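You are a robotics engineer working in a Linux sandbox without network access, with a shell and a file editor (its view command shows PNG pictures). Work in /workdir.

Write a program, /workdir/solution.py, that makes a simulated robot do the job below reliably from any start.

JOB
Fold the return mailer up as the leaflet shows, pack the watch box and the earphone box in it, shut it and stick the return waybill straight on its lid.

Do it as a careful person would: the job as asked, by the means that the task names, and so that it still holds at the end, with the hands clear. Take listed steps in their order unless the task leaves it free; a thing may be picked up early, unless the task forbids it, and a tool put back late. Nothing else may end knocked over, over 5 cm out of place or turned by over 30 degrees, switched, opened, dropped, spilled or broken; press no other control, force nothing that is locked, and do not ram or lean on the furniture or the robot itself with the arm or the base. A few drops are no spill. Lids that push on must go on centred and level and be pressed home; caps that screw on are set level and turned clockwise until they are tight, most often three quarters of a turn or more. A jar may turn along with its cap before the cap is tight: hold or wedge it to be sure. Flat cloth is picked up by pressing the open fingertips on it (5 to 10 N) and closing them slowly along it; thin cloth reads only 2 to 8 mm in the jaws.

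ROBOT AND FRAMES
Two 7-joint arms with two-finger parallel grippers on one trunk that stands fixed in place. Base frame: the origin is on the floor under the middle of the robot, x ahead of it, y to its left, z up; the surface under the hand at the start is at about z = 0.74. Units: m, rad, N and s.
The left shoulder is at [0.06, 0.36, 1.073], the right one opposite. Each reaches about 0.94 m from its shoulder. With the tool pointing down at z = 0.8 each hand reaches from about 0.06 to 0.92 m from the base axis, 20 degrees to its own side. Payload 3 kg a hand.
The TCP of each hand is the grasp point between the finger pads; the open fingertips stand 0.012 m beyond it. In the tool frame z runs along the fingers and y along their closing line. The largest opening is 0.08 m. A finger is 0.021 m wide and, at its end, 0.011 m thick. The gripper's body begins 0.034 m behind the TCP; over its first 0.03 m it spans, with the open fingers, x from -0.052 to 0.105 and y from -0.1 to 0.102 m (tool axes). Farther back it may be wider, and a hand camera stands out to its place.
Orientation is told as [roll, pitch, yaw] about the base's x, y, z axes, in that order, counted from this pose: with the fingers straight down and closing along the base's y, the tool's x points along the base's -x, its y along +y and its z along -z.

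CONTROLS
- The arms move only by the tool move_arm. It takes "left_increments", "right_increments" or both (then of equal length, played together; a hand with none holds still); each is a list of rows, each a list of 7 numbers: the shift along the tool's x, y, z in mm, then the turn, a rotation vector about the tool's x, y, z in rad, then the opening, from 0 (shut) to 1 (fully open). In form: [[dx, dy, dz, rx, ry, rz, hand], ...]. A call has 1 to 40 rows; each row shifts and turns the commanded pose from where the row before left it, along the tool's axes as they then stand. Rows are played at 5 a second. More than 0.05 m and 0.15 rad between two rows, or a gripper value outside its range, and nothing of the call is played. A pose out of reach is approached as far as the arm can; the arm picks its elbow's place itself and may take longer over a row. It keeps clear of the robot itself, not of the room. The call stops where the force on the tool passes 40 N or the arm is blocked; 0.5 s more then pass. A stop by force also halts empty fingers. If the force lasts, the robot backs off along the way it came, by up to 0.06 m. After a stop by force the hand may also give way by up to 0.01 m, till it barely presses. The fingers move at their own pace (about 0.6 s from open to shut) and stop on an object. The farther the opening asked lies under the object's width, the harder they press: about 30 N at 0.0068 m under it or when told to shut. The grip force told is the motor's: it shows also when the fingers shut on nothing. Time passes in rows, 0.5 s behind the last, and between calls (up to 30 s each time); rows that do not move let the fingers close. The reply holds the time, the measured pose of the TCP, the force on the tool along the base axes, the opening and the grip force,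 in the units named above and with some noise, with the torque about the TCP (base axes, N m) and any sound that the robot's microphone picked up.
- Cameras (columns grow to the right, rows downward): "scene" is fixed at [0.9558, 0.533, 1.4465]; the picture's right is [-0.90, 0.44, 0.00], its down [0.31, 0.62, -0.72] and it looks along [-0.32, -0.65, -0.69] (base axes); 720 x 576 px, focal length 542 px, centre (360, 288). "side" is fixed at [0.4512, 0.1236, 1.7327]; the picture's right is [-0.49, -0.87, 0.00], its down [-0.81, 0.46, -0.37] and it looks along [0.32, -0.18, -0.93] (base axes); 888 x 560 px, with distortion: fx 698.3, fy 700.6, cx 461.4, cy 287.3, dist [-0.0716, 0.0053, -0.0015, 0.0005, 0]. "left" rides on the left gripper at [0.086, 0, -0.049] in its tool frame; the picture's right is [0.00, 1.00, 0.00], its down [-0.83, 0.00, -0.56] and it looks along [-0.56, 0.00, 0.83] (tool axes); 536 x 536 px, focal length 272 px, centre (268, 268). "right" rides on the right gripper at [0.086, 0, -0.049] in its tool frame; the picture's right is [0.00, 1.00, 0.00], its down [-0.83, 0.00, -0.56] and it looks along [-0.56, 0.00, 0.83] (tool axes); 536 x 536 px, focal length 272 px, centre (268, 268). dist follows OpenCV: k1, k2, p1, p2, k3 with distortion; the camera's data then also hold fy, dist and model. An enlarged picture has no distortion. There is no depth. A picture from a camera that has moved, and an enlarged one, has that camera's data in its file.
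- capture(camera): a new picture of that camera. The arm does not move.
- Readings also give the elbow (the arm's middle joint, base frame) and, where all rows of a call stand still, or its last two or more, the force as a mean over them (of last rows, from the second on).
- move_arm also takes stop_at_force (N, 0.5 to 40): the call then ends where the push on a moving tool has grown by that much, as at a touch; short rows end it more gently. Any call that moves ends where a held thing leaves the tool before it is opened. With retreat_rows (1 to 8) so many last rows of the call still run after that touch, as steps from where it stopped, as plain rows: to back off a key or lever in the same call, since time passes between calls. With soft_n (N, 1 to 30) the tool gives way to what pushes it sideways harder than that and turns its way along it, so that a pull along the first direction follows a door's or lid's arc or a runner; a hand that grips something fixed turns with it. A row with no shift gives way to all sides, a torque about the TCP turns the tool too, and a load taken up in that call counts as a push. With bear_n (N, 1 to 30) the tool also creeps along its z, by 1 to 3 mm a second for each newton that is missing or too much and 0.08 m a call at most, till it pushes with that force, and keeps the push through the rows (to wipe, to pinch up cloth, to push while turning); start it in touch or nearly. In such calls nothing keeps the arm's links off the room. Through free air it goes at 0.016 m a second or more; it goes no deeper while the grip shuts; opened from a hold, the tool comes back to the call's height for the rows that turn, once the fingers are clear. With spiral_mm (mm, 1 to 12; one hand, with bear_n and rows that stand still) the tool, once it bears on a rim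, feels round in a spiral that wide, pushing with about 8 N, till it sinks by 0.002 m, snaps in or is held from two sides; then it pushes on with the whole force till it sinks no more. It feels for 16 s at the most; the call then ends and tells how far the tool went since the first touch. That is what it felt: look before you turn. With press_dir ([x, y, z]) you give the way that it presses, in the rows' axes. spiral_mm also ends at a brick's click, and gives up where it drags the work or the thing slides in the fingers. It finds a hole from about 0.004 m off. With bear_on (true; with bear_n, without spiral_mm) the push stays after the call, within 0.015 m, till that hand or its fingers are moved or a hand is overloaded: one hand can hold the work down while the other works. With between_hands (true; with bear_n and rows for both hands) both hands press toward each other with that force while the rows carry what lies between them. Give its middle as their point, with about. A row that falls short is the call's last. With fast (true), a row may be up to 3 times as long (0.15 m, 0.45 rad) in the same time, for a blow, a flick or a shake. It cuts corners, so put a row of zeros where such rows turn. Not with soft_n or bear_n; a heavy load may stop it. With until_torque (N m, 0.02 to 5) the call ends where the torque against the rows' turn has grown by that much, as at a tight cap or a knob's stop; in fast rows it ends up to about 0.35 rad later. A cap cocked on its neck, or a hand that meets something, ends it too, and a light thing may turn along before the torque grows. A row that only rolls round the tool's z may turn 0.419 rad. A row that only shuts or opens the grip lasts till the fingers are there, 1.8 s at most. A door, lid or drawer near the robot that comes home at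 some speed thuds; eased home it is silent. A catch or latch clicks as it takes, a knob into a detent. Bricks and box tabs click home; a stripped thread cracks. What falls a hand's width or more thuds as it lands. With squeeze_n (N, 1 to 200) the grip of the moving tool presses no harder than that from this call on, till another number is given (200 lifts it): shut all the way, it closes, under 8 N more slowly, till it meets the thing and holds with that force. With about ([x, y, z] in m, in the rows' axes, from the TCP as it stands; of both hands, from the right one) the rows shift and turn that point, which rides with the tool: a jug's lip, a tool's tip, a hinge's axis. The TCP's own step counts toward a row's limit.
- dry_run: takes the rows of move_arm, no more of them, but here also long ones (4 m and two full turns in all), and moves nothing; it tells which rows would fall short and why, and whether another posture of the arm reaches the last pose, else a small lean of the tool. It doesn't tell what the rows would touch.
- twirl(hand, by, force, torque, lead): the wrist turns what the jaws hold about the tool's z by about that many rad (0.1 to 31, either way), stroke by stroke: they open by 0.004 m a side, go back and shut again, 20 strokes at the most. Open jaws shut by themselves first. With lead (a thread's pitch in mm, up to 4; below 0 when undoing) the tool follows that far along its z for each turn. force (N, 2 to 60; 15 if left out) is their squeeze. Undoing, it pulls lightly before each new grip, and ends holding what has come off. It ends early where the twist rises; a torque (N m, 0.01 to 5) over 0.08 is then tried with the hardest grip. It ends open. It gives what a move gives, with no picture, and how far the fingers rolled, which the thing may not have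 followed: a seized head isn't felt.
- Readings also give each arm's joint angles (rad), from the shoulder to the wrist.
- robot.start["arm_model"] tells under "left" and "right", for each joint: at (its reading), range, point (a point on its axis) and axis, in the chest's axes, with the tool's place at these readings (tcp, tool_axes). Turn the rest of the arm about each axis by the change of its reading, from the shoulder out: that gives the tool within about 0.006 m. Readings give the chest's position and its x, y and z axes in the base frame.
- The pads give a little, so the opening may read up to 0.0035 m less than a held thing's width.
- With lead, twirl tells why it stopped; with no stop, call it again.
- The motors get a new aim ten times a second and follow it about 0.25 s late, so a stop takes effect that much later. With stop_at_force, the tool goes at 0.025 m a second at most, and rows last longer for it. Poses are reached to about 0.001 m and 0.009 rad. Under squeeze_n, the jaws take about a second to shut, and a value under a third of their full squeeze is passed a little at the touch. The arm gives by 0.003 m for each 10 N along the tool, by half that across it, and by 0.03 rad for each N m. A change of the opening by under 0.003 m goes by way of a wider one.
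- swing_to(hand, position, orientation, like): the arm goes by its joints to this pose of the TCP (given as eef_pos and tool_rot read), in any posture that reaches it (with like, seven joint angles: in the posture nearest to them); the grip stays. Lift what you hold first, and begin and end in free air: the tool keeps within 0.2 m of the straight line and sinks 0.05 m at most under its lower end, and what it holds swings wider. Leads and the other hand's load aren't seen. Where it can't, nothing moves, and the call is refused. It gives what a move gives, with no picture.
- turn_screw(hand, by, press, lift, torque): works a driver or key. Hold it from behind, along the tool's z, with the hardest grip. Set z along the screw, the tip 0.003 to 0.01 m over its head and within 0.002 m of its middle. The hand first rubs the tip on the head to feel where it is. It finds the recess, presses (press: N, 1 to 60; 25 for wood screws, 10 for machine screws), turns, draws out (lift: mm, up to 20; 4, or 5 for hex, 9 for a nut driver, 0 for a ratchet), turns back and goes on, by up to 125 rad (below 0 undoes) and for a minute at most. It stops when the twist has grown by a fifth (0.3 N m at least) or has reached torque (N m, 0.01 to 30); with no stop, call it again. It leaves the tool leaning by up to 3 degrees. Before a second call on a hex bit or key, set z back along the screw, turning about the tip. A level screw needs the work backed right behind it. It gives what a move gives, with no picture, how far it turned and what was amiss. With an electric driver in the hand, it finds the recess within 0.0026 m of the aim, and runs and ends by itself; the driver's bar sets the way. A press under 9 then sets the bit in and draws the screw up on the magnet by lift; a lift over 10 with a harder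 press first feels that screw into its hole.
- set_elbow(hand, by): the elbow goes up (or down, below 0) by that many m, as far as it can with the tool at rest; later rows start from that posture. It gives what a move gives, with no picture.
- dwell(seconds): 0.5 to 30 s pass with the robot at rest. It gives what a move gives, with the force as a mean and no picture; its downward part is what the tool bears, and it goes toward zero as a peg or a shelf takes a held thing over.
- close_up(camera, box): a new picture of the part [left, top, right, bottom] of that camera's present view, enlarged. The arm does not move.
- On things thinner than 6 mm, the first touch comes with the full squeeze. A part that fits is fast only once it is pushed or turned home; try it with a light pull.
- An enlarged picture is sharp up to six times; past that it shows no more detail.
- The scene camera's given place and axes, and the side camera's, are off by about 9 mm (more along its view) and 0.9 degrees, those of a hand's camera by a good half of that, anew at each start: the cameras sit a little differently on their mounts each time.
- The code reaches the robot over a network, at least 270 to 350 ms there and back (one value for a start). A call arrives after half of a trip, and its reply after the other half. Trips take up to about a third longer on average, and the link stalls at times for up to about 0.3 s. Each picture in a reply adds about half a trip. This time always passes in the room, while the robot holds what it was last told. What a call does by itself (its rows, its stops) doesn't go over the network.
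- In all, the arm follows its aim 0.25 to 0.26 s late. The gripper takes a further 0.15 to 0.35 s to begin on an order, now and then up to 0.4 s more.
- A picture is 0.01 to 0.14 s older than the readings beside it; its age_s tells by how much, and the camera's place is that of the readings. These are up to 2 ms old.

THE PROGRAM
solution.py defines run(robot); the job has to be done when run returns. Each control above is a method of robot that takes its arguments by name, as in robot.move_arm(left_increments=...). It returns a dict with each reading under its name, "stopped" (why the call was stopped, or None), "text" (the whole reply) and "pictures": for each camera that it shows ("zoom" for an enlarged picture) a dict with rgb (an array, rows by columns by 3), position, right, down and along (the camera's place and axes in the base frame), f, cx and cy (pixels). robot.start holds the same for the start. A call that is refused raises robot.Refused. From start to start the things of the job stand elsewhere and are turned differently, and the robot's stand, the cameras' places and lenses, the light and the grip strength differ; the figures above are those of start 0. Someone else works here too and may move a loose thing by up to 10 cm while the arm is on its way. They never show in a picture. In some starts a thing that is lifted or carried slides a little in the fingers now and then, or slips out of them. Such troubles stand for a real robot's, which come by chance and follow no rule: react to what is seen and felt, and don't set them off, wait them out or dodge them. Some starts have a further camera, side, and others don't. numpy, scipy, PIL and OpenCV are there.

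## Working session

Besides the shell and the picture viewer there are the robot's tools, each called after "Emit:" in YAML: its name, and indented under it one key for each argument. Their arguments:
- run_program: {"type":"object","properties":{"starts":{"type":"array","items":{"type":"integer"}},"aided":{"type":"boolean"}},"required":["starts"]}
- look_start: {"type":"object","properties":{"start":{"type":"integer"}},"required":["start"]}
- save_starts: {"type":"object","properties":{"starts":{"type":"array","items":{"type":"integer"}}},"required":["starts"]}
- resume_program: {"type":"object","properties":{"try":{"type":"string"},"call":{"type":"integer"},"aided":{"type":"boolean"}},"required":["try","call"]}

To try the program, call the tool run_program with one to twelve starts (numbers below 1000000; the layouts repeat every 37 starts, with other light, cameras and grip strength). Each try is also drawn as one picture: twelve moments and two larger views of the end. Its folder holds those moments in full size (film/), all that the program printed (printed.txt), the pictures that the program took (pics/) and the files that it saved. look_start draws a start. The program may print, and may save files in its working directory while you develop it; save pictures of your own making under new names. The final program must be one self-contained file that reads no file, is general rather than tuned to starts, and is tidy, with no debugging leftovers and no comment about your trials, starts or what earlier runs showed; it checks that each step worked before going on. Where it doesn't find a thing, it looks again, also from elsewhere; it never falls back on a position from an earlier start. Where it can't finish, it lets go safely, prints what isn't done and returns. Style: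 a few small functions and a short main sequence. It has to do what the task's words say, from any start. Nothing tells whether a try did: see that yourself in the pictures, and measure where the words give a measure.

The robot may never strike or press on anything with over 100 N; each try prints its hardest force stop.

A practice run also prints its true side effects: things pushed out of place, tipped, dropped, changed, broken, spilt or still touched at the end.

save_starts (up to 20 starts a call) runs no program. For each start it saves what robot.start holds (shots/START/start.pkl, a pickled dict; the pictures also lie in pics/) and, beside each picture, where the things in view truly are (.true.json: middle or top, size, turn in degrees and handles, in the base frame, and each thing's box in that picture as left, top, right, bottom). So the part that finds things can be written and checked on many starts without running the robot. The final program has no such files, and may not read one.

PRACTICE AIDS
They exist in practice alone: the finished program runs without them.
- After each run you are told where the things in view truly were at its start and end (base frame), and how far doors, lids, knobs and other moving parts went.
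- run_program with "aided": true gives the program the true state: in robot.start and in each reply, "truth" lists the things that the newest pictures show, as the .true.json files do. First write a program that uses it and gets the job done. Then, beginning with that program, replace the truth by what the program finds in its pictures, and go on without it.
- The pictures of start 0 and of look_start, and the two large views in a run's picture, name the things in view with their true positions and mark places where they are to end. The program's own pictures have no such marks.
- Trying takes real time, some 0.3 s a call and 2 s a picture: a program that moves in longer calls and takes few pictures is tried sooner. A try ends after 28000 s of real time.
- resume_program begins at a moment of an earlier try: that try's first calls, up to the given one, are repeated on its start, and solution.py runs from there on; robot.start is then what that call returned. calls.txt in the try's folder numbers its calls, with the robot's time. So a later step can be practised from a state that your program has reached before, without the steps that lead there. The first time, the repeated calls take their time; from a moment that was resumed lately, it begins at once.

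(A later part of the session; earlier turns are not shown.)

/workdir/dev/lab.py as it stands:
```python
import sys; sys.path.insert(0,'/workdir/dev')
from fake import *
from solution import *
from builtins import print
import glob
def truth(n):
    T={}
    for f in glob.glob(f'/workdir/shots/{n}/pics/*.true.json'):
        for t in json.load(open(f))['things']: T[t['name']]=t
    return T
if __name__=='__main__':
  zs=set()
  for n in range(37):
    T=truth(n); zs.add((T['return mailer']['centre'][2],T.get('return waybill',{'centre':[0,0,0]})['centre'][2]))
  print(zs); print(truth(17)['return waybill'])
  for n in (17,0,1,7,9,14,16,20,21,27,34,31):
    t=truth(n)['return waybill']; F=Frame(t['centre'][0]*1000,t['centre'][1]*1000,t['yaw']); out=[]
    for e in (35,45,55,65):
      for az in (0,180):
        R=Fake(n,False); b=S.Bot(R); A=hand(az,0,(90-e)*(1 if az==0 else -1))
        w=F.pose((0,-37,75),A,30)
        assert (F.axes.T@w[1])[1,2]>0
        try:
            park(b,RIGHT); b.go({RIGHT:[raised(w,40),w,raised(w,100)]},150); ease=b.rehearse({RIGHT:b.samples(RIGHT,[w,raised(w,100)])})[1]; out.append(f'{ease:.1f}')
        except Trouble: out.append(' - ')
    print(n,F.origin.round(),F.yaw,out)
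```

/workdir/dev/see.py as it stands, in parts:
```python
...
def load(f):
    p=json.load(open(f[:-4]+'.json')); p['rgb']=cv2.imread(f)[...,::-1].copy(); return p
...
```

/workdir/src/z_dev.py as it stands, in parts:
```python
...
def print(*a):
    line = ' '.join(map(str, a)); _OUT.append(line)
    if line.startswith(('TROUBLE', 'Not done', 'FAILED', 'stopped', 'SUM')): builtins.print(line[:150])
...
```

```bash
cd /workdir; for s in 9 14; do echo "### $s"; grep -n -A22 "locking the left" runs/063_start$s/dev.txt | cut -c1-220; done; echo; cat runs/063_start21/dev.txt | cut -c1-240 | head -30
```

```text
### 9
22:== 491s #173 locking the left wall [528.  -82.2 -91.1] 434.0
23-  512s nudged | Rbear=-5 Lfear=86 back=83 front=88 | M [527. -84.   1.] -90.0 1 | F 1.0 1.0 w 0.0 2.7
24-  536s down | Linner=111 Ltop=49 Louter=89 Lfear=90 back=80 front=88 Lbear=89 Lwing=-12 | M [527. -83.   1.] -90.0 0 | F 10.0 4.0 w 20.8 2.7
25-  540s pressed 23.0 0 | Linner=121 Ltop=56 Louter=90 Lfear=90 back=82 front=88 Lbear=90 Lwing=-12 | M [527. -83.   1.] -90.0 0 | F 10.0 3.0 w 10.1 2.7
26-  547s pressed 20.9 0 | Linner=116 Ltop=64 Louter=90 Lfear=90 back=83 front=88 Lbear=90 Lwing=-12 | M [527. -84.   1.] -90.0 0 | F 13.0 3.0 w 9.2 2.7
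27-  554s pressed 19.3 0 | Linner=105 Ltop=76 Louter=90 Lfear=90 back=83 front=88 Lbear=90 Lwing=-12 | M [527. -84.   1.] -90.0 0 | F 16.0 3.0 w 9.6 2.7
28-  561s pressed 18.5 0 | Linner=100 Ltop=80 Louter=90 Lfear=90 back=84 front=88 Lbear=90 Lwing=-12 | M [527. -84.   1.] -90.0 0 | F 17.0 2.0 w 9.6 2.7
29-  569s pressed 18.4 0 | Linner=98 Ltop=82 Louter=90 Lfear=90 back=84 front=89 Lbear=90 Lwing=-12 | M [526. -84.   1.] -90.0 0 | F 16.0 2.0 w 9.1 2.7
30-  576s pressed 18.4 0 | Linner=98 Ltop=82 Louter=90 Lfear=90 back=84 front=88 Lbear=90 Lwing=-12 | M [528. -84.   1.] -91.0 0 | F 19.0 3.0 w 9.4 2.7
31-TROUBLE 586s #240 the tabs have not clicked ['roll_side_wall:1005', 'seat_tabs:1022']
32-  586s at trouble | Linner=98 Ltop=82 Louter=90 Lfear=90 front=88 Lbear=90 Lwing=-12 | M [527. -84.   1.] -90.0 0 | F 1.0 1.0 w 29.7 2.7
33-   > 589s #241 left hand out of reach, approached as far as the arm can: row 5 (row 5: the arm would meet the other arm; short by 0.003 m and 0.0 rad)
34-  616s see mailer  err [ 3.2 -0.6 -1. ] Linner=71/98 Ltop=36/81 Lwing=0/-12 cpu 2.8
35-   CHEAT Linner 71 98.0
36-   CHEAT Ltop 36 81.3
37-  643s see mailer  err [ 3.3 -0.4 -1.5]  cpu 2.4
38-  659s nudged | Rbear=-5 Lfear=90 back=85 front=88 | M [527. -85.   1.] -91.0 0 | F 1.0 1.0 w 0.0 2.8
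39-   ! 661s #275 stopped in row 6 (left hand): the force on the tool passed its limit at 40 N (the readings are from after the stop); the commanded pose is now the measured one
40-TROUBLE 661s #275 stopped in row 6 (left hand): the force on the tool passed its limit at 40 N (the readings are from after the stop); the commanded pose is now the measured one ['roll_side_wall:1002', 'visit:356', 'g
41-  661s at trouble | Rbear=-5 back=88 front=88 Lwing=-12 lid=5 | M [527. -85.   1.] -91.0 0 | F 1.0 1.0 w 80.0 2.8
42-  684s see mailer  err [ 3.4 -0.2 -1.1] Lbear=80/90 Lwing=0/-12 cpu 2.9
43-  709s see mailer  err [ 3.5  0.5 -1.7]  cpu 2.2
44-  725s nudged | Rbear=-5 Lfear=90 back=88 front=88 | M [529. -85.   1.] -92.0 1 | F 0.0 1.0 w 0.0 2.4
--
68:Not done: locking the left wall, folding the right ears, raising the right wall, locking the right wall, packing the earphone box, packing the watch box, folding the tuck flap, folding the right wing, folding the left
69-  948s end | Rbear=-5 Linner=98 Ltop=81 Louter=90 Lbear=90 Lwing=-12 | M [528. -87.   0.] -93.0 0 | F 1.0 1.0 w 80.0 79.5
### 14
25:== 455s #167 locking the left wall [526.7 -70.6 -89.8] 334.0
26-  475s nudged | back=81 front=89 Lfear=89 | M [527. -72.   1.] -90.0 0 | F 1.0 1.0 w 0.0 2.6
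27-  499s down | Linner=112 Ltop=36 Lbear=89 Louter=90 Lwing=-12 back=77 front=88 Lfear=90 | M [527. -71.   1.] -90.0 0 | F 22.0 4.0 w 24.7 2.6
28-  504s pressed 26.3 0 | Linner=123 Ltop=53 Lbear=90 Louter=90 Lwing=-12 back=80 front=88 Lfear=90 | M [527. -71.   0.] -90.0 0 | F 29.0 4.0 w 10.4 2.6
29-  510s pressed 21.6 0 | Linner=119 Ltop=60 Lbear=90 Louter=90 Lwing=-12 back=82 front=88 Lfear=90 | M [527. -71.   1.] -90.0 0 | F 8.0 0.0 w 9.3 2.6
30-  516s pressed 20.7 0 | Linner=116 Ltop=64 Lbear=90 Louter=90 Lwing=-12 back=83 front=88 Lfear=90 | M [527. -72.   1.] -90.0 0 | F 16.0 1.0 w 9.3 2.6
31-  522s pressed 19.0 0 | Linner=103 Ltop=77 Lbear=90 Louter=90 Lwing=-12 back=84 front=88 Lfear=90 | M [527. -72.   1.] -90.0 0 | F 19.0 1.0 w 9.5 2.6
32-  528s pressed 18.4 0 | Linner=100 Ltop=80 Lbear=90 Louter=90 Lwing=-12 back=84 front=89 Lfear=90 | M [526. -72.   1.] -90.0 0 | F 19.0 2.0 w 9.1 2.6
33-  534s pressed 18.2 0 | Linner=100 Ltop=80 Lbear=90 Louter=90 Lwing=-12 back=84 front=88 Lfear=90 | M [527. -72.   1.] -90.0 0 | F 21.0 2.0 w 9.4 2.6
34-TROUBLE 545s #235 the tabs have not clicked ['roll_side_wall:1005', 'seat_tabs:1022']
35-  545s at trouble | Linner=100 Ltop=80 Lbear=90 Louter=90 Lwing=-12 front=88 Lfear=90 | M [527. -72.   1.] -90.0 0 | F 1.0 1.0 w 29.6 2.6
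36-   > 547s #236 left hand out of reach, approached as far as the arm can: row 5 (row 5: the arm would meet the other arm; short by 0.006 m and 0.0 rad)
37-   CHEAT Ltop 36 79.6
38-   CHEAT Linner 71 99.7
39-  612s nudged | back=86 front=88 Lfear=90 | M [525. -70.   1.] -89.0 1 | F 1.0 0.0 w 0.0 2.3
40-  634s down | Linner=100 Ltop=79 Lbear=90 Louter=90 Lwing=-12 back=90 front=88 Lfear=90 | M [524. -70.   1.] -89.0 1 | F 0.0 1.0 w 17.7 2.3
41-  638s pressed 23.1 0 | Linner=102 Ltop=78 Lbear=90 Louter=90 Lwing=-12 back=90 front=89 Lfear=90 | M [525. -71.   1.] -90.0 0 | F 6.0 1.0 w 9.5 2.3
42-  644s pressed 20.4 0 | Linner=102 Ltop=78 Lbear=90 Louter=90 Lwing=-12 back=90 front=89 Lfear=90 | M [525. -71.   1.] -90.0 0 | F 10.0 0.0 w 9.5 2.3
43-  651s pressed 19.6 0 | Linner=102 Ltop=78 Lbear=90 Louter=90 Lwing=-12 back=90 front=89 Lfear=90 | M [525. -71.   1.] -90.0 0 | F 16.0 1.0 w 9.5 2.3
44-  657s pressed 19.3 0 | Linner=102 Ltop=78 Lbear=90 Louter=90 Lwing=-12 back=90 front=89 Lfear=90 | M [525. -71.   1.] -90.0 0 | F 18.0 1.0 w 9.5 2.3
45-  663s pressed 18.9 0 | Linner=102 Ltop=78 Lbear=90 Louter=90 Lwing=-12 back=90 front=89 Lfear=90 | M [524. -72.   1.] -90.0 0 | F 18.0 1.0 w 9.3 2.3
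46-  669s pressed 18.2 0 | Linner=100 Ltop=80 Lbear=90 Louter=90 Lwing=-12 back=90 front=89 Lfear=90 | M [525. -72.   1.] -90.0 0 | F 22.0 2.0 w 9.4 2.3
47-TROUBLE 678s #331 the tabs have not clicked ['roll_side_wall:1005', 'seat_tabs:1022']
--
75:Not done: locking the left wall, folding the right ears, raising the right wall, locking the right wall, packing the earphone box, packing the watch box, folding the tuck flap, folding the right wing, folding the left
76-  934s end | Ltop=80 Lbear=90 Louter=90 Lwing=-12 | M [522. -74.   0.] -91.0 0 | F 1.0 0.0 w 79.9 79.2

== 0s #0 finding the things
== 14s #10 raising the front wall [557.1  43.2 -90.4] 435.0
  14s see earphone box  err [ 2.  -2.6  0.8]  cpu 1.1
  80s see earphone box  err [ 2.3 -2.9  2.7]  cpu 1.2
  123s see earphone box  err [ 2.2 -2.4  3.8]  cpu 1.2
  168s see earphone box  err [ 1.8 -3.3  2.6]  cpu 1.2
  206s see mailer  err [-0.3 -0.5 -0.1] front=38/40 cpu 2.3
== 206s #76 creasing the back wall [541.7   2.5 -89.1] 435.0
  206s see earphone box  err [ 2.2 -2.6  3.6]  cpu 1.0
   ! 261s #95 stopped in row 17 (right hand): the force on the tool passed its limit at 40 N (the readings are from after the stop); the commanded pose is now the measured one
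TROUBLE 261s #95 stopped in row 17 (right hand): the force on the tool passed its limit at 40 N (the readings are from after the stop); the commanded pose is now the measured one ['raise_back_wall:875', 'approach:695', 'go:348', 'move:261']
  261s at trouble | front=78 | M [528.  -9.   1.] -90.0 0 | F 1.0 4.0 w 2.9 13.0
  280s see earphone box  err [ 3.6 -1.8 -0.4]  cpu 1.2
   ! 330s #121 stopped in row 17 (right hand): the force on the tool passed its limit at 40 N (the readings are from after the stop); the commanded pose is now the measured one
TROUBLE 330s #121 stopped in row 17 (right hand): the force on the tool passed its limit at 40 N (the readings are from after the stop); the commanded pose is now the measured one ['raise_back_wall:875', 'approach:695', 'go:348', 'move:261'
  330s at trouble | front=78 | M [526.  -9.   1.] -90.0 1 | F 1.0 1.0 w 2.8 13.9
  347s see earphone box  err [ 3.3 -1.7 -1.7]  cpu 1.1
   ! 403s #148 stopped in row 17 (right hand): the force on the tool passed its limit at 40 N (the readings are from after the stop); the commanded pose is now the measured one
TROUBLE 403s #148 stopped in row 17 (right hand): the force on the tool passed its limit at 40 N (the readings are from after the stop); the commanded pose is now the measured one ['raise_back_wall:875', 'approach:695', 'go:348', 'move:261'
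  403s at trouble | front=79 | M [526.  -9.   1.] -90.0 0 | F 2.0 1.0 w 2.7 0.2
  420s see earphone box  err [ 3.5 -1.6 -0.3]  cpu 1.0
   ! 475s #175 stopped in row 17 (right hand): the force on the tool passed its limit at 40 N (the readings are from after the stop); the commanded pose is now the measured one
TROUBLE 475s #175 stopped in row 17 (right hand): the force on the tool passed its limit at 40 N (the readings are from after the stop); the commanded pose is now the measured one ['raise_back_wall:875', 'approach:695', 'go:348', 'move:261'
  475s at trouble | front=78 | M [526. -10.   1.] -90.0 1 | F 1.0 3.0 w 2.5 2.1
Not done: creasing the back wall, raising the back wall, folding the left ears, raising the left wall, locking the left wall, folding the right ears, raising the right wall, locking the right wall, packing the earphone box, packing the watc
  496s end |  | M [538.  -7.   1.] -93.0 0 | F 0.0 1.0 w 79.5 80.1
```

View /workdir/runs/063_start17/snap_265_pressed.png

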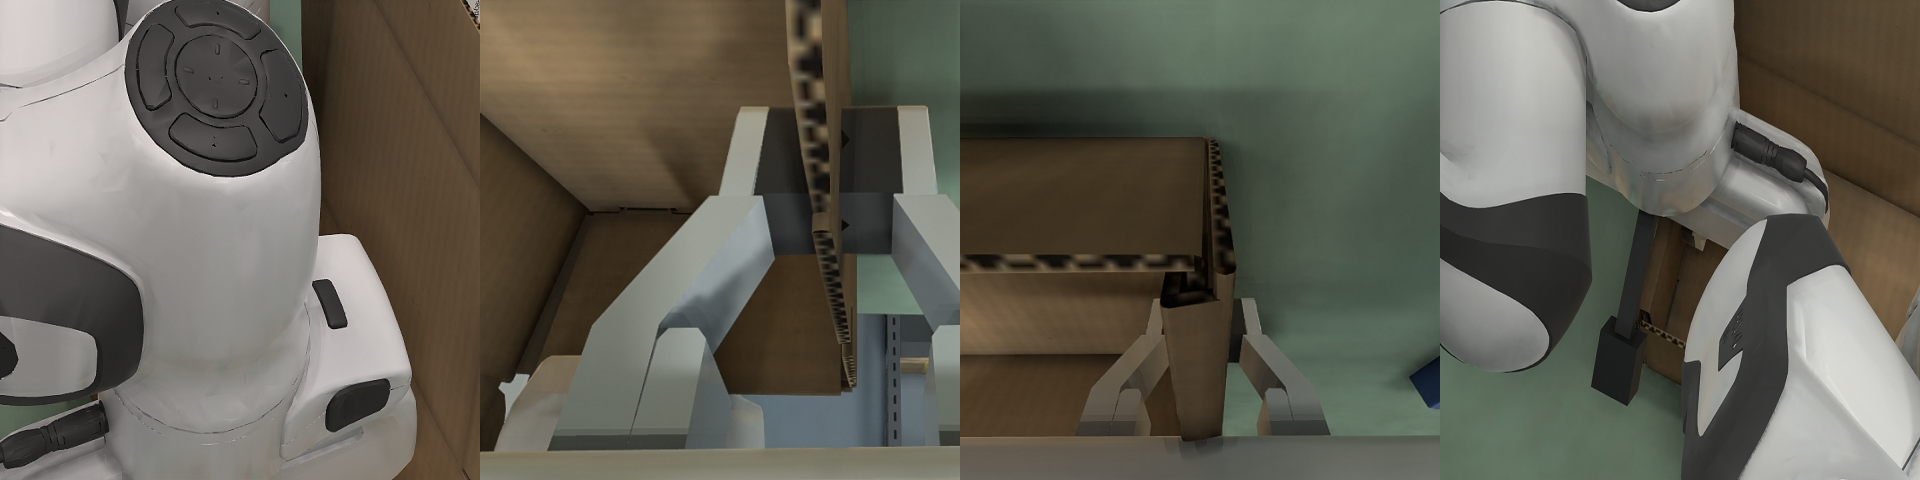

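View /workdir/runs/063_start17/snap_311_pressed.png

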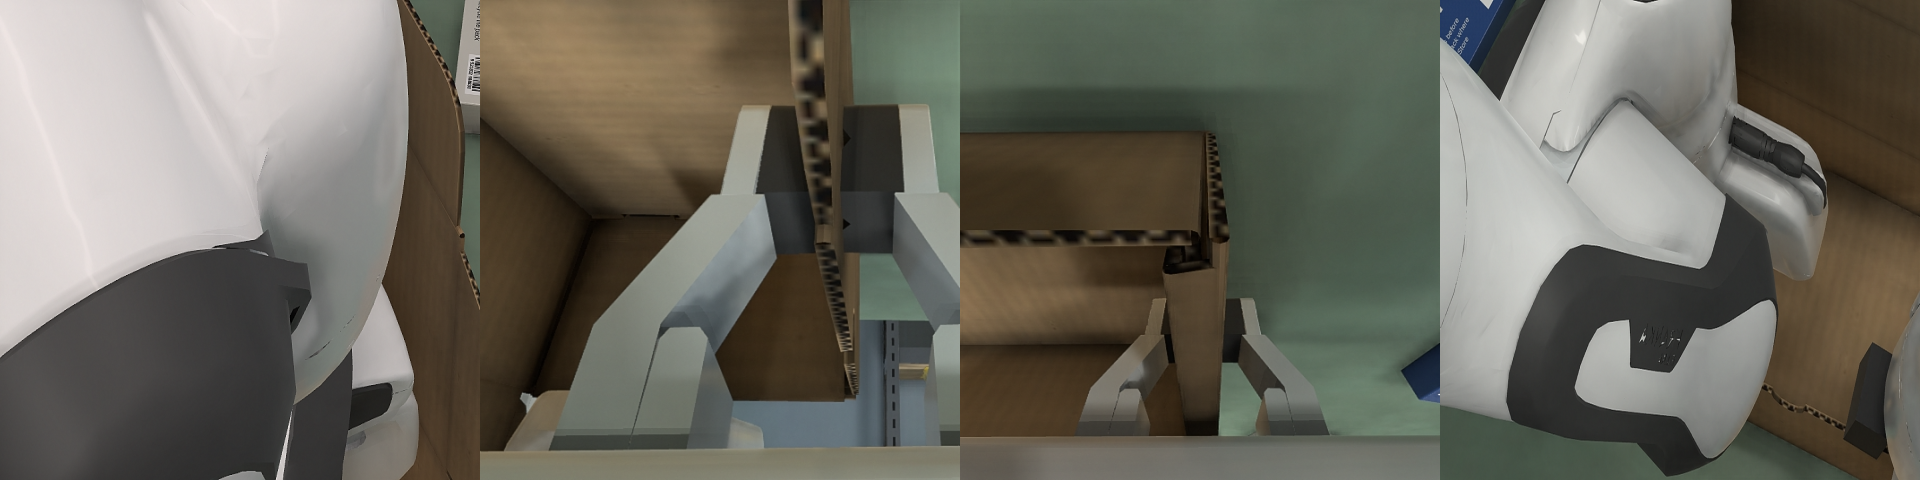

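```bash
cd /workdir; sed -n 215,275p runs/063_start17/calls.txt | cut -c1-160; cat runs/063_start17/printed.txt | cut -c1-300; grep -l click runs/*/dev.txt runs/*/printed.txt | head -40
```

```text
215 581.2 s close_up
216 581.8 s capture
217 582.3 s close_up
218 582.8 s capture
219 583.3 s close_up
220 585.9 s move_arm
221 586.2 s capture
222 586.7 s close_up
223 587.3 s capture
224 587.8 s close_up
225 588.3 s capture
226 588.8 s close_up
227 589.4 s capture
228 589.9 s close_up
229 592.5 s move_arm
230 592.8 s capture
231 593.3 s close_up
232 593.8 s capture
233 594.4 s close_up
234 594.9 s capture
235 595.4 s close_up
236 595.9 s capture
237 596.4 s close_up
238 599.0 s move_arm
239 599.3 s capture
240 599.8 s close_up
241 600.4 s capture
242 600.9 s close_up
243 601.4 s capture
244 601.9 s close_up
245 602.5 s capture
246 603.0 s close_up
247 605.5 s move_arm
248 605.9 s capture
249 606.4 s close_up
250 606.9 s capture
251 607.4 s close_up
252 607.9 s capture
253 608.5 s close_up
254 609.0 s capture
255 609.5 s close_up
256 612.0 s move_arm
257 612.4 s capture
258 612.9 s close_up
259 613.4 s capture
260 613.9 s close_up
261 614.5 s capture
262 615.0 s close_up
263 615.5 s capture
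264 616.0 s close_up
265 618.6 s move_arm
266 622.2 s move_arm
267 625.2 s move_arm
268 626.5 s move_arm
269 629.5 s move_arm
270 631.7 s swing_to
271 633.4 s swing_to
272 635.0 s swing_to
273 636.5 s swing_to
274 638.2 s swing_to
275 639.7 s swing_to
TROUBLE 622s #267 the tabs have not clicked ['roll_side_wall:1005', 'seat_tabs:1022']
TROUBLE 749s #358 the tabs have not clicked ['roll_side_wall:1005', 'seat_tabs:1022']
TROUBLE 871s #447 the tabs have not clicked ['roll_side_wall:1005', 'seat_tabs:1022']
TROUBLE 994s #536 the tabs have not clicked ['roll_side_wall:1005', 'seat_tabs:1022']
Not done: locking the left wall, folding the right ears, raising the right wall, locking the right wall, packing the earphone box, packing the watch b
runs/063_start14/dev.txt
runs/063_start17/dev.txt
runs/063_start2/dev.txt
runs/063_start9/dev.txt
runs/044_start17/printed.txt
runs/046_start17/printed.txt
runs/051_start17/printed.txt
runs/063_start14/printed.txt
runs/063_start17/printed.txt
runs/063_start2/printed.txt
runs/063_start9/printed.txt
```

```bash
cd /workdir; cat dev/log.py; for r in 057_start2 058_start2 059_start2 060_start2 061_start2; do echo "## $r"; cat runs/$r/dev.txt runs/$r/printed.txt 2>/dev/null| grep -E "pressed|click|down|seat|nudged|squeez" | cut -c1-200 | head -24; done
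```

```text
import sys,pickle,glob,numpy as np
np.set_printoptions(precision=2,suppress=True,linewidth=220)
def load(run): return pickle.load(open(glob.glob(f'/workdir/runs/{run}/dev.pkl')[0],'rb'))
if __name__=='__main__':
    d=load(sys.argv[1]); a,b=int(sys.argv[2]),int(sys.argv[3])
    for n,t,r in d['log']:
        if a<=n<=b:
            print(n,f'{t:.0f}s',r['stopped'] or '',r.get('sound',''))
            for s in('left','right'): print('    ',s[0],np.round(np.array(r[s+'_eef_pos'])*1000-[0,0,740]),np.round(np.degrees(r[s+'_tool_rot'])),'q',np.array(r[s+'_joint angles']),'F',np.array(r[s+'_contact_force']),'elbow',np.array(r[s+'_elbow']))
## 057_start2
## 058_start2
## 059_start2
## 060_start2
## 061_start2
```

```bash
cd /workdir; ls runs/05[7-9]* runs/06[01]*; grep -B6 -A3 click runs/046_start17/printed.txt runs/051_start17/printed.txt | cut -c1-230; grep -n -A45 "def roll_side_wall" bak/src_056/e_fold.py
```

```text
runs/057_start2:
calls.txt
film.png
printed.txt
solution.py

runs/058_start2:
calls.txt
film.png
printed.txt
solution.py

runs/059_start2:
calls.txt
film.png
printed.txt
solution.py

runs/060_start2:
calls.txt
film.png
printed.txt
solution.py

runs/061_start2:
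calls.txt
col.pkl
film.png
printed.txt
solution.py
runs/046_start17/printed.txt-345s on finger | front=88 Lbackear=90 Lfrontear=90 Linner=98 Louter=90 Lwalltop=81 Rbackear=80 Rfrontear=84 Rinner=7 Router=42 Rwalltop=8 | M [509.  80.   1.] -90.0 0  | FL [-0.1  0.8  1.7] FR [ 0.7 -1
runs/046_start17/printed.txt-350s flap | back=84 front=88 Lbackear=90 Lfrontear=90 Linner=98 Louter=90 Lwalltop=81 Rfrontear=85 Router=42 | M [509.  81.   1.] -90.0 0  | FL [-0.4  0.  -0.9] FR [ 0.   0.  -0.6] w 2.6 0.0 
runs/046_start17/printed.txt-361s over | front=88 Lbackear=90 Lfrontear=90 Linner=98 Louter=90 Lwalltop=81 Rbackear=90 Rfrontear=90 Rinner=12 Router=90 Rwalltop=66 | M [510.  81.   1.] -90.0 0  | FL [ 0.6 -0.1 -0.6] FR [-0.6 -0.  
runs/046_start17/printed.txt-366s down | front=89 Lbackear=90 Lfrontear=90 Linner=98 Louter=90 Lwalltop=81 Rbackear=89 Rfrontear=90 Rinner=66 Router=89 Rwalltop=96 | M [508.  80.   1.] -90.0 0  | FL [-0.9 -1.4 -2.1] FR [1.1 1.6 2.
runs/046_start17/printed.txt-369s squeezed | front=89 Lbackear=90 Lfrontear=90 Linner=98 Louter=90 Lwalltop=81 Rbackear=90 Rfrontear=90 Rinner=111 Router=90 Rwalltop=69 | M [509.  80.   2.] -90.0 1  | FL [-1.6  2.5  1. ] FR [ 1.5 
runs/046_start17/printed.txt:   >> heard: click, click
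runs/046_start17/printed.txt-372s pressed 22 29.2 | front=89 Lbackear=90 Lfrontear=90 Linner=98 Louter=90 Lwalltop=81 Rbackear=90 Rfrontear=90 Rinner=100 Router=90 Rwalltop=81 | M [508.  82.   1.] -90.0 0  | FL [-0.8  3.6 -1. ] FR
runs/046_start17/printed.txt-376s done | front=89 Lbackear=90 Lfrontear=90 Linner=98 Louter=90 Lwalltop=81 Rbackear=90 Rfrontear=90 Rinner=99 Router=90 Rwalltop=81 | M [509.  81.   1.] -90.0 0  | FL [-0.6  1.6 -1.3] FR [ 0.6  0.  
runs/046_start17/printed.txt-392s end | back=86 Lbackear=90 Lfrontear=90 Linner=98 Louter=90 Lwalltop=81 | M [511.  80.   0.] -91.0 0  | FL [ 0.6  0.  -1. ] FR [ 0.6 -0.1  0.4] w 80.1 79.9 
--
runs/051_start17/printed.txt-361s over | back=84 front=89 Linner=98 Louter=90 Lwalltop=81 Rbackear=90 Rfrontear=90 Rinner=12 Router=90 Rwalltop=66 | M [510.  81.   1.] -90.0 0  | FL [ 0.   0.2 -0.7] FR [-1.  0.  2.] w 2.6 45.4 
runs/051_start17/printed.txt-366s down | back=86 front=89 Linner=98 Louter=90 Lwalltop=81 Rbackear=89 Rfrontear=90 Rinner=68 Router=89 Rwalltop=94 | M [508.  79.   1.] -90.0 0  | FL [-1.4 -3.1 -1.1] FR [1.  3.  2.6] w 2.6 20.0 
runs/051_start17/printed.txt-369s squeezed | back=86 front=89 Linner=98 Louter=90 Lwalltop=81 Rbackear=90 Rfrontear=90 Rinner=111 Router=90 Rwalltop=69 | M [509.  80.   3.] -90.0 1  | FL [-1.7  2.1  1.7] FR [ 1.7 -2.2 -1.9] w 2.6 
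runs/051_start17/printed.txt:   >> heard: click, click
runs/051_start17/printed.txt-372s pressed 22 28.1 | back=86 front=89 Linner=98 Louter=90 Lwalltop=81 Rbackear=90 Rfrontear=90 Rinner=99 Router=90 Rwalltop=81 | M [509.  81.   1.] -90.0 0  | FL [-0.5  3.2 -0.8] FR [-5.8 -7.3 23.1] 
runs/051_start17/printed.txt-375s done | front=89 Linner=98 Louter=90 Lwalltop=81 Rbackear=90 Rfrontear=90 Rinner=98 Router=90 Rwalltop=81 | M [509.  80.   1.] -90.0 0  | FL [ 0.  -0.2  0.2] FR [0.2 1.  0.6] w 2.6 30.4 
runs/051_start17/printed.txt-384s at P | back=86 front=89 Linner=98 Louter=90 Lwalltop=81 Rfrontear=90 Rinner=98 Rwalltop=81 | M [509. -71.   0.] -90.0 0  | FL [-0.2  0.6  0.1] FR [-0.2  0.5  0.2] w 50.1 79.8 
176:def roll_side_wall(job, side):
177-    """One finger wraps the flap over and down, the other backs the outer wall."""
178-    hold(job, -side)
179-    bot, frame = job.bot, find(job, job.mailer).on(side)
180-    if job.mailer.state.get(('inner', -side), 0) < 45:
181-        nudge_back_wall(job, frame)
182-
183-    def finger(x, z, gap, tilt, rows=None):
184-        return frame.pose((x, -4, z), hand(-90, -6, tilt), gap, (0, gap / 2, 12), rows)
185-    upright = [finger(x, z, 10, -22) for x, z in ((250, 100), (246, 74), (226, 58))]
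186-    upright += [finger(116 + 108 * cos(angle), 1.5 + 108 * sin(angle), np.interp(angle, (48, 72), (10, 45)), -20) for angle in range(30, 91, 6)]
187-    over = [finger(x, z, 45, tilt, 2) for x, z, tilt in ((104, 108, -17), (92, 104, -20), (80, 98, -23), (72, 88, -25), (67, 76, -25))]
188-    down = [finger(x, z, gap, tilt, 3) for x, z, gap, tilt in (
189-        (66, 64, 45, -22), (67, 52, 42, -16), (73, 40, 35, -10), (82, 32, 26, -6), (89, 30, 18, -3))]
190-    bot.visit(side, upright + over + [stay(2)] + down + [stay(2)], 110)
191-    NOTE(bot, 'down')
192-    seat_tabs(bot, frame)
193-
194-
195-def seat_tabs(bot, frame):
196-    """Squeeze the double wall and draw it down till both its tabs click into the base."""
197-    def astride(z, gap, rows=None, x=100):
198-        return frame.pose((x, -4, z), hand(-90, -6), gap, rows=rows)
199-    clicks = 0
200-    for gap, z in ((7, 22), (7, 19), (4, 20), (8.5, 20)):
201-        for path in ([astride(38, gap, 6, 99), stay(4)], [astride(z, gap, 5), stay(3)]):
202-            bot.move({frame.side: path})
203-            clicks += bot.last['text'].count('click')
204-        NOTE(bot, f'pressed {z} {bot.pose(frame.side)[0][2] - 752:.1f} {clicks}')
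205-        if clicks >= 2:
206-            break
207-    bot.move({frame.side: [astride(24, gap, 3), stay(3, 30), astride(28, 30, 3), astride(110, 30)]})
```

```bash
cd /workdir; python3 dev/log.py 063_start21 88 96; python3 dev/log.py 063_start2 490 493; python3 dev/log.py 063_start2 24 26; python3 dev/log.py 063_start9 272 276; cat runs/063_start0/dev.txt | cut -c1-200 | head
```

```text
88 244s  
     l [394.  82.  76.] [ 28. -10. -95.] q [-0.68  0.65  1.17  2.62 -2.16  0.62  0.72] F [-0.4  0.7  0. ] elbow [0.28 0.44 1.3 ]
     r [ 574. -319.  270.] [ -0. -12.  90.] q [-0.26 -0.02  0.28  2.27  0.28  0.91 -1.72] F [0.9 0.  0.3] elbow [ 0.13 -0.35  1.39]
93 254s  
     l [478.  83.  53.] [  1. -12. -89.] q [-0.64  0.87  1.02  2.33 -1.26  0.54 -0.22] F [ 0.1 -0.2  2.4] elbow [0.32 0.47 1.24]
     r [ 574. -320.  270.] [ -0. -12.  90.] q [-0.26 -0.02  0.28  2.27  0.28  0.91 -1.72] F [0.  0.1 0. ] elbow [ 0.13 -0.35  1.39]
94 257s  
     l [455.  72.  52.] [ 11. -12. -92.] q [-0.54  0.76  0.94  2.39 -1.57  0.42  0.12] F [-1.   1.4  4.1] elbow [0.31 0.43 1.27]
     r [ 574. -320.  270.] [ -0. -12.  90.] q [-0.26 -0.02  0.28  2.27  0.28  0.91 -1.72] F [0.5 0.3 0. ] elbow [ 0.13 -0.35  1.39]
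95 261s stopped in row 17 (right hand): the force on the tool passed its limit at 40 N (the readings are from after the stop); the commanded pose is now the measured one 
     l [455.  72.  52.] [ 11. -12. -92.] q [-0.54  0.76  0.94  2.39 -1.58  0.42  0.12] F [-0.9  0.3  0.6] elbow [0.31 0.43 1.27]
     r [ 626. -103.   60.] [-14. -22. 180.] q [-0.05  0.81  0.45  1.68  0.05  0.99 -2.8 ] F [-2.1  0.8  2.7] elbow [ 0.34 -0.34  1.24]
96 264s  
     l [455.  72.  52.] [ 11. -12. -92.] q [-0.54  0.76  0.94  2.39 -1.58  0.42  0.12] F [-0.6  0.   0.2] elbow [0.31 0.43 1.27]
     r [ 655. -123.  133.] [-14. -22. 180.] q [-0.09  0.74  0.47  1.58  0.06  1.17 -2.81] F [-0.2  0.5 -0.5] elbow [ 0.33 -0.35  1.26]
490 1061s  
     l [432. 172.  52.] [  1. -12. -90.] q [ 0.93  0.31 -0.35  2.6   1.14  0.29 -2.08] F [-0.3 -0.6  2.3] elbow [0.18 0.24 1.35]
     r [ 490. -171.  109.] [22. -6. -0.] q [-0.83  0.45  1.06  2.62 -0.26  0.12  0.38] F [ 0.2  0.  -0.5] elbow [ 0.23 -0.44  1.34]
491 1063s  
     l [432. 172.  52.] [  1. -12. -90.] q [ 0.93  0.31 -0.35  2.6   1.14  0.28 -2.08] F [ 0.7 -0.8  3.1] elbow [0.18 0.24 1.35]
     r [ 490. -171.  109.] [22. -6. -0.] q [-0.91  0.54  1.08  2.6  -0.61  0.16  0.65] F [ 0.3 -0.7 -0.7] elbow [ 0.24 -0.47  1.32]
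492 1064s  
     l [432. 172.  52.] [  1. -12. -90.] q [ 0.93  0.31 -0.35  2.6   1.15  0.29 -2.08] F [-0.2  0.5  3.9] elbow [0.18 0.24 1.35]
     r [ 490. -170.  110.] [22. -6. -0.] q [-1.03  0.7   1.14  2.55 -1.    0.29  0.93] F [-0.3 -0.5 -0.5] elbow [ 0.24 -0.52  1.29]
493 1066s stopped in row 3 (right hand): the force on the tool passed its limit at 40 N (the readings are from after the stop); the commanded pose is now the measured one 
     l [432. 172.  52.] [  1. -12. -90.] q [ 0.93  0.31 -0.35  2.6   1.14  0.28 -2.08] F [-0.9 -0.1  2.5] elbow [0.18 0.24 1.35]
     r [ 490. -165.   84.] [22. -6. -0.] q [-0.91  0.72  1.01  2.51 -1.09  0.24  0.99] F [-0.1  0.9  2.3] elbow [ 0.26 -0.51  1.28]
24 71s  
     l [587. 147.  16.] [-5. -0. 28.] q [ 0.63  0.63 -0.21  2.13  0.5   0.36  0.48] F [-1.   0.1  0.7] elbow [0.27 0.23 1.28]
     r [ 358. -102.   16.] [ 5.  0. 28.] q [-0.87  1.26  1.19  2.55 -1.68  1.02  1.14] F [-0.4 -0.2  0.7] elbow [ 0.32 -0.55  1.14]
25 80s stopped in row 29 (right hand): the arm was blocked (arm near the robot's body); the commanded pose is now the measured one 
     l [484. 143.  56.] [-5. -0. 35.] q [ 0.8   0.37 -0.25  2.48  0.52  0.24  0.67] F [0.5 0.  0.5] elbow [0.21 0.24 1.34]
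     r [ 266. -142.   56.] [ 5. -0. 35.] q [-0.14  0.14  0.77  3.   -0.4   0.04  0.41] F [ 0.5  0.5 -0.4] elbow [ 0.17 -0.32  1.38]
26 83s  
     l [480. 148. 135.] [-5. -0. 35.] q [ 0.93  0.12 -0.44  2.55  0.22  0.41  0.9 ] F [ 0.3 -0.6  0.1] elbow [0.16 0.29 1.37]
     r [ 267. -142.   56.] [ 5. -0. 35.] q [-0.14  0.14  0.77  3.   -0.4   0.04  0.41] F [ 0.6 -0.1  0.4] elbow [ 0.17 -0.32  1.38]
273 652s  
     l [765. -29. 267.] [-15.   0.  -2.] q [ 0.3   0.95  0.32  0.84 -0.02  1.26  0.43] F [-1.3 -0.3 -0.4] elbow [0.34 0.25 1.2 ]
     r [ 463. -164.   52.] [ -1. -12.  89.] q [-0.72  0.64  0.9   2.51 -1.07  0.32 -0.45] F [0.8 1.1 0.6] elbow [ 0.28 -0.46  1.3 ]
274 659s  
     l [661. -25. 297.] [-15.   0.  -2.] q [0.22 0.5  0.37 1.53 0.06 1.01 0.47] F [ 1.1 -0.1 -0.6] elbow [0.27 0.28 1.31]
     r [ 463. -165.   52.] [ -1. -12.  89.] q [-0.72  0.64  0.9   2.51 -1.07  0.32 -0.45] F [-0.8  0.3  0.1] elbow [ 0.28 -0.46  1.3 ]
275 661s stopped in row 6 (left hand): the force on the tool passed its limit at 40 N (the readings are from after the stop); the commanded pose is now the measured one 
     l [598.  41. 206.] [-29.  -3.  -3.] q [-0.09  0.36  0.59  2.09  0.48  0.54 -0.01] F [ 0.8 -1.2  0.2] elbow [0.24 0.33 1.34]
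     r [ 463. -166.   52.] [ -1. -12.  89.] q [-0.72  0.64  0.9   2.52 -1.07  0.32 -0.46] F [-0.7 -0.3 -0.1] elbow [ 0.28 -0.46  1.3 ]
276 664s  
     l [598.  79. 277.] [-29.  -3.  -3.] q [-0.17  0.18  0.59  2.1   0.54  0.73 -0.04] F [-0.3 -0.2  0. ] elbow [0.19 0.33 1.37]
     r [ 463. -165.   52.] [ -1. -12.  89.] q [-0.72  0.64  0.9   2.51 -1.07  0.32 -0.46] F [1.2 0.7 0.7] elbow [ 0.28 -0.46  1.3 ]
== 0s #0 finding the things
  15s see mailer  err [-4.9  3.8 -0.4]  cpu 1.9
== 15s #10 raising the front wall [679.  -89.2 126.5] 484.0
TROUBLE 65s #18 the arms cannot make this move ['raise_front_wall:843', 'bring_to_edge:837', 'slide_blank:826', 'move:244']
  65s at trouble |  | M [680. -90.   0.] 127.0 0 | F 1.0 1.0 w 79.8 79.8
TROUBLE 108s #33 the arms cannot make this move ['raise_front_wall:843', 'bring_to_edge:837', 'slide_blank:826', 'move:244']
  108s at trouble |  | M [680. -90.   0.] 127.0 0 | F 1.0 1.0 w 79.8 79.8
TROUBLE 151s #47 the arms cannot make this move ['raise_front_wall:843', 'bring_to_edge:837', 'slide_blank:826', 'move:244']
  151s at trouble |  | M [680. -90.   0.] 127.0 0 | F 1.0 3.0 w 79.8 79.7
TROUBLE 197s #64 the arms cannot make this move ['raise_front_wall:843', 'bring_to_edge:837', 'slide_blank:826', 'move:244']
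```

```bash
cd /workdir; cat dev/dry.py dev/fake.py; python3 -c "
import pickle,numpy as np
L=pickle.load(open('dev/layouts.pkl','rb')); print(type(L)); print(L[21] if not isinstance(L,dict) or 21 in L else list(L.items())[0])"; ls shots | wc -l; ls shots/21 shots/21/pics
```

```text
# whole job against the fake robot with perfect eyes
import sys,os,io,contextlib; sys.path.insert(0,'/workdir/dev'); os.chdir('/workdir')
from lab import *
D=pickle.load(open('/workdir/dev/layouts.pkl','rb'))
def put(t,p): t.state.update(x=float(p[0]),y=float(p[1]),yaw=float(p[2]))
def track(eyes,thing,folds=()): thing.state.update(folds); return True
S.Eyes.track=track; S.Eyes.moved=lambda e,t:False; S.Eyes.look=lambda e:[]; S.Eyes.__init__=lambda e,b:e.__dict__.update(views=[],mounts={},tables={})
S.LAB=lambda *a:0
def boxdist(t,P,h):
    L=t.frame.local(P[:,:3]); b=np.c_[abs(L[:,:2])-np.array(t.size[:2])/2,L[:,2]-h]
    return np.linalg.norm(b.clip(0),axis=1)+b.max(1).clip(None,0)-P[:,3]
def dry(n,d=None,first=0,last=99,verbose=0,prep=None):
    d=d or D[n]; R=Fake(n,verbose); job=S.Job(R); job.edge=round((d['es'][3]-35)/50)*50+35
    for t,k in zip([job.mailer,job.waybill]+job.boxes,('mailer','label','ear','watch')): put(t,d[k])
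    F=Thing('feeder',0,(120,118,75)); F.put(job.waybill.frame.moved((0,32,0))); out=[]; hits={}; places=[]
    mv=R.move_arm
    def move_arm(**k):
        n0=len(R.log); r=mv(**k); return r
    step=[0]; _b=S.Arm.balls
    def check(name):
        for poses,wh in R.log:
            pass
    S.park(job,VANTAGES[1]); S.park(job); prep and prep(job)
    R.hook=[]
    fw=S.find_way
    def find_way(job,*a):
        w=fw(job,*a); P=np.vstack([p.point(job.mailer.outline()) for p in w[1:]])
        g=[t.distance(P) for t in [F]+[b for b in job.boxes if not b.state.get('z')]]
        places.append(f'({w[-1].x:.0f},{w[-1].y:.0f})'+(str(np.round(g).astype(int).tolist()) if min(g)<4 else '')); return w
    S.find_way=find_way
    for i,(name,action,chk) in enumerate(S.steps(job)):
        if i<max(first,1) or i>last: continue
        R.balls=[]
        try:
            action(job)
            if 'packing' in name: b=job.boxes['watch' in name]; b.put(job.mailer.frame); b.state['z']=3; S.find(job,job.mailer)
            elif chk: chk(job)
        except Trouble as e: out.append(f'{name}: {e} {where(e)} {LASTR[0]}'); break
        P=np.vstack(R.balls); h=[]
        if 'waybill' not in name and (x:=boxdist(F,P,75)).min()<8: h.append(f'feeder {x.min():.0f} {BALL[x.argmin()%len(BALL)]}')
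        for b in job.boxes:
            if not b.state.get('z') and (x:=boxdist(b,P,19)).min()<4: h.append(f'{b.name} {x.min():.0f} {BALL[x.argmin()%len(BALL)]}')
        x=(job.edge+485+(P[:,2]-740).clip(0)*.35-P[:,0])*.94-P[:,3]
        if x.min()<8: h.append(f'leaflet {x.min():.0f} {BALL[x.argmin()%len(BALL)]}')
        if h: out.append(f'{name}: '+', '.join(h))
    S.find_way=fw
    return f'{n} E{job.edge} {R.t:.0f}s {np.round(R.worst,2).tolist()} {R.wat if R.worst[0]<.1 else ''} '+' '.join(p for i,p in enumerate(places) if i==0 or p!=places[i-1])+''.join('\n     '+o for o in out)
if __name__=='__main__':
    from multiprocessing import Pool
    ns=[int(a) for a in sys.argv[1:]] or range(37)
    for r in Pool(2).imap(dry,ns): print(r,flush=True)
import sys,pickle,json,numpy as np,cv2,traceback
sys.path.insert(0,'/workdir'); import solution as S
from scipy.spatial.transform import Rotation as Rot
BALL=['body']*16+['neck']*4+['plug']*2+['block']*2+['cam']*3+['finger']*6+['wrist','wristB','linkA','linkB','linkC','linkD','linkE','fore','fore','flange','upper','elbow']
class Fake:
    class Refused(Exception): pass
    def __init__(s,start=17,verbose=True):
        st=pickle.load(open(f'/workdir/shots/{start}/start.pkl','rb')); st.pop('truth',None); s.start=st; s.v=verbose
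        s.arm={h:S.Arm(st,h) for h in S.NAME}; s.q={h:np.array(st[S.NAME[h]+'_joint angles']) for h in S.NAME}
        s.c={h:s.arm[h].forward(s.q[h])[:2] for h in S.NAME}; s.g={h:80 for h in S.NAME}; s.t=0; s.log=[]; s.minw=51; s.balls=[]; s.worst=(9,999); s.start=dict(st,**s.reply())
    def reply(s):
        r={'stopped':None,'text':'heard: click, click','time':s.t,'pictures':s.start['pictures']}
        for h,n in S.NAME.items():
            p,R=s.c[h]; r.update({n+'_eef_pos':p/1000,n+'_tool_rot':Rot.from_matrix(R@S.DOWN.T).as_euler('xyz'),n+'_joint angles':s.q[h],n+'_grip_width':max(s.g[h],getattr(s,'minw',2.5) if h<0 and 'grip' in where() else 2.5)/1000,n+'_contact_force':np.zeros(3)})
        return r
    def move_arm(s,**k):
        rows={h:k[n+'_increments'] for h,n in S.NAME.items() if n+'_increments' in k}; room=(9,); cl=999; fast=0; who=0
        for i in range(len(next(iter(rows.values())))):
            for h,rr in rows.items():
                r=np.array(rr[i]); assert np.linalg.norm(r[:3])<=50 and np.linalg.norm(r[3:6])<=.15,r
                p,R=s.c[h]; s.c[h]=(p+R@r[:3],R@cv2.Rodrigues(r[3:6])[0]); s.g[h]=r[6]*80
                q,e=s.arm[h].solve(s.q[h],*s.c[h]); fast=max(fast,abs(q-s.q[h]).max()); s.q[h]=q; L=s.arm[h].limits; d=np.minimum(q-L[:,0],L[:,1]-q); room=min(room,(round(float(d.min()),2),S.NAME[h][0]+str(d.argmin()+1)))
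            a,b=[s.arm[h].balls(s.q[h],s.g[h]) for h in S.NAME]; D=np.linalg.norm(a[:,None,:3]-b[None,:,:3],axis=2)-a[:,None,3]-b[None,:,3]; who=(divmod(int(D.argmin()),len(b)) if D.min()<cl else who); cl=min(cl,D.min()); s.t+=.2; s.balls+=[a,b]
        s.t+=.85; s.wat=(where(),room) if room[0]<s.worst[0] else getattr(s,'wat',0); s.worst=(min(s.worst[0],room[0]),min(s.worst[1],cl))
        if s.v and (room[0]<.15 or cl<45 or fast>.35 or s.v>1): print(f'{s.t:.0f}s',where(),'room',room,'clear',round(cl),[BALL[i] for i in who],'fast',round(fast,2),np.round(s.q[-1],1).tolist(),np.round(s.q[1],1).tolist())
        return s.reply()
    def dwell(s,seconds): s.t+=seconds+.3; return s.reply()
    def swing_to(s,hand,position,orientation,like):
        h=1 if hand=='right' else -1; s.c[h]=(np.array(position)*1000,Rot.from_euler('xyz',orientation).as_matrix()@S.DOWN); s.q[h],e=s.arm[h].solve(np.array(like),*s.c[h],30); s.t+=2.5; s.v and print('  swing',hand,where(),s.q[h].round(1).tolist()); return s.reply()
def where(e=None):
    F=traceback.extract_stack() if e is None else traceback.extract_tb(e.__traceback__)
    return '>'.join(f'{f.name}:{f.lineno}' for f in F if 'solution' in f.filename and f.name not in('move','go','main','run','visit','arrange','swing'))
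def trial(fn,verbose=True,start=17):
    R=Fake(start,verbose); b=S.Bot(R)
    try: fn(b); ok='ok'
    except S.Trouble as e: ok=f'TROUBLE {e} {where(e)} {LASTR[0]} {np.round(R.q[-1],1).tolist()} {np.round(R.q[1],1).tolist()}'
    print(ok,f'{R.t:.0f}s',np.round(R.worst,2).tolist()); return R
_reh=S.Bot.rehearse; LASTR=[None]
def _rehearse(s,plan): r=_reh(s,plan); LASTR[0]=np.round(r,2).tolist(); return r
S.Bot.rehearse=_rehearse
<class 'dict'>
{'es': [np.float64(441.5), np.float64(617.5), np.float64(523.5), np.float64(433.5)], 'label': (709.0, -242.0, -80.0), 'mailer': (557.0, 44.0, -90.0), 'watch': (499.0, 354.0, 91.0), 'ear': (827.0, 243.0, -148.0)}
37
shots/21:
pics
start.pkl

shots/21/pics:
000_left.json
000_left.png
000_left.true.json
000_right.json
000_right.png
000_right.true.json
000_scene.json
000_scene.png
000_scene.true.json
000_side.json
000_side.png
000_side.true.json
```

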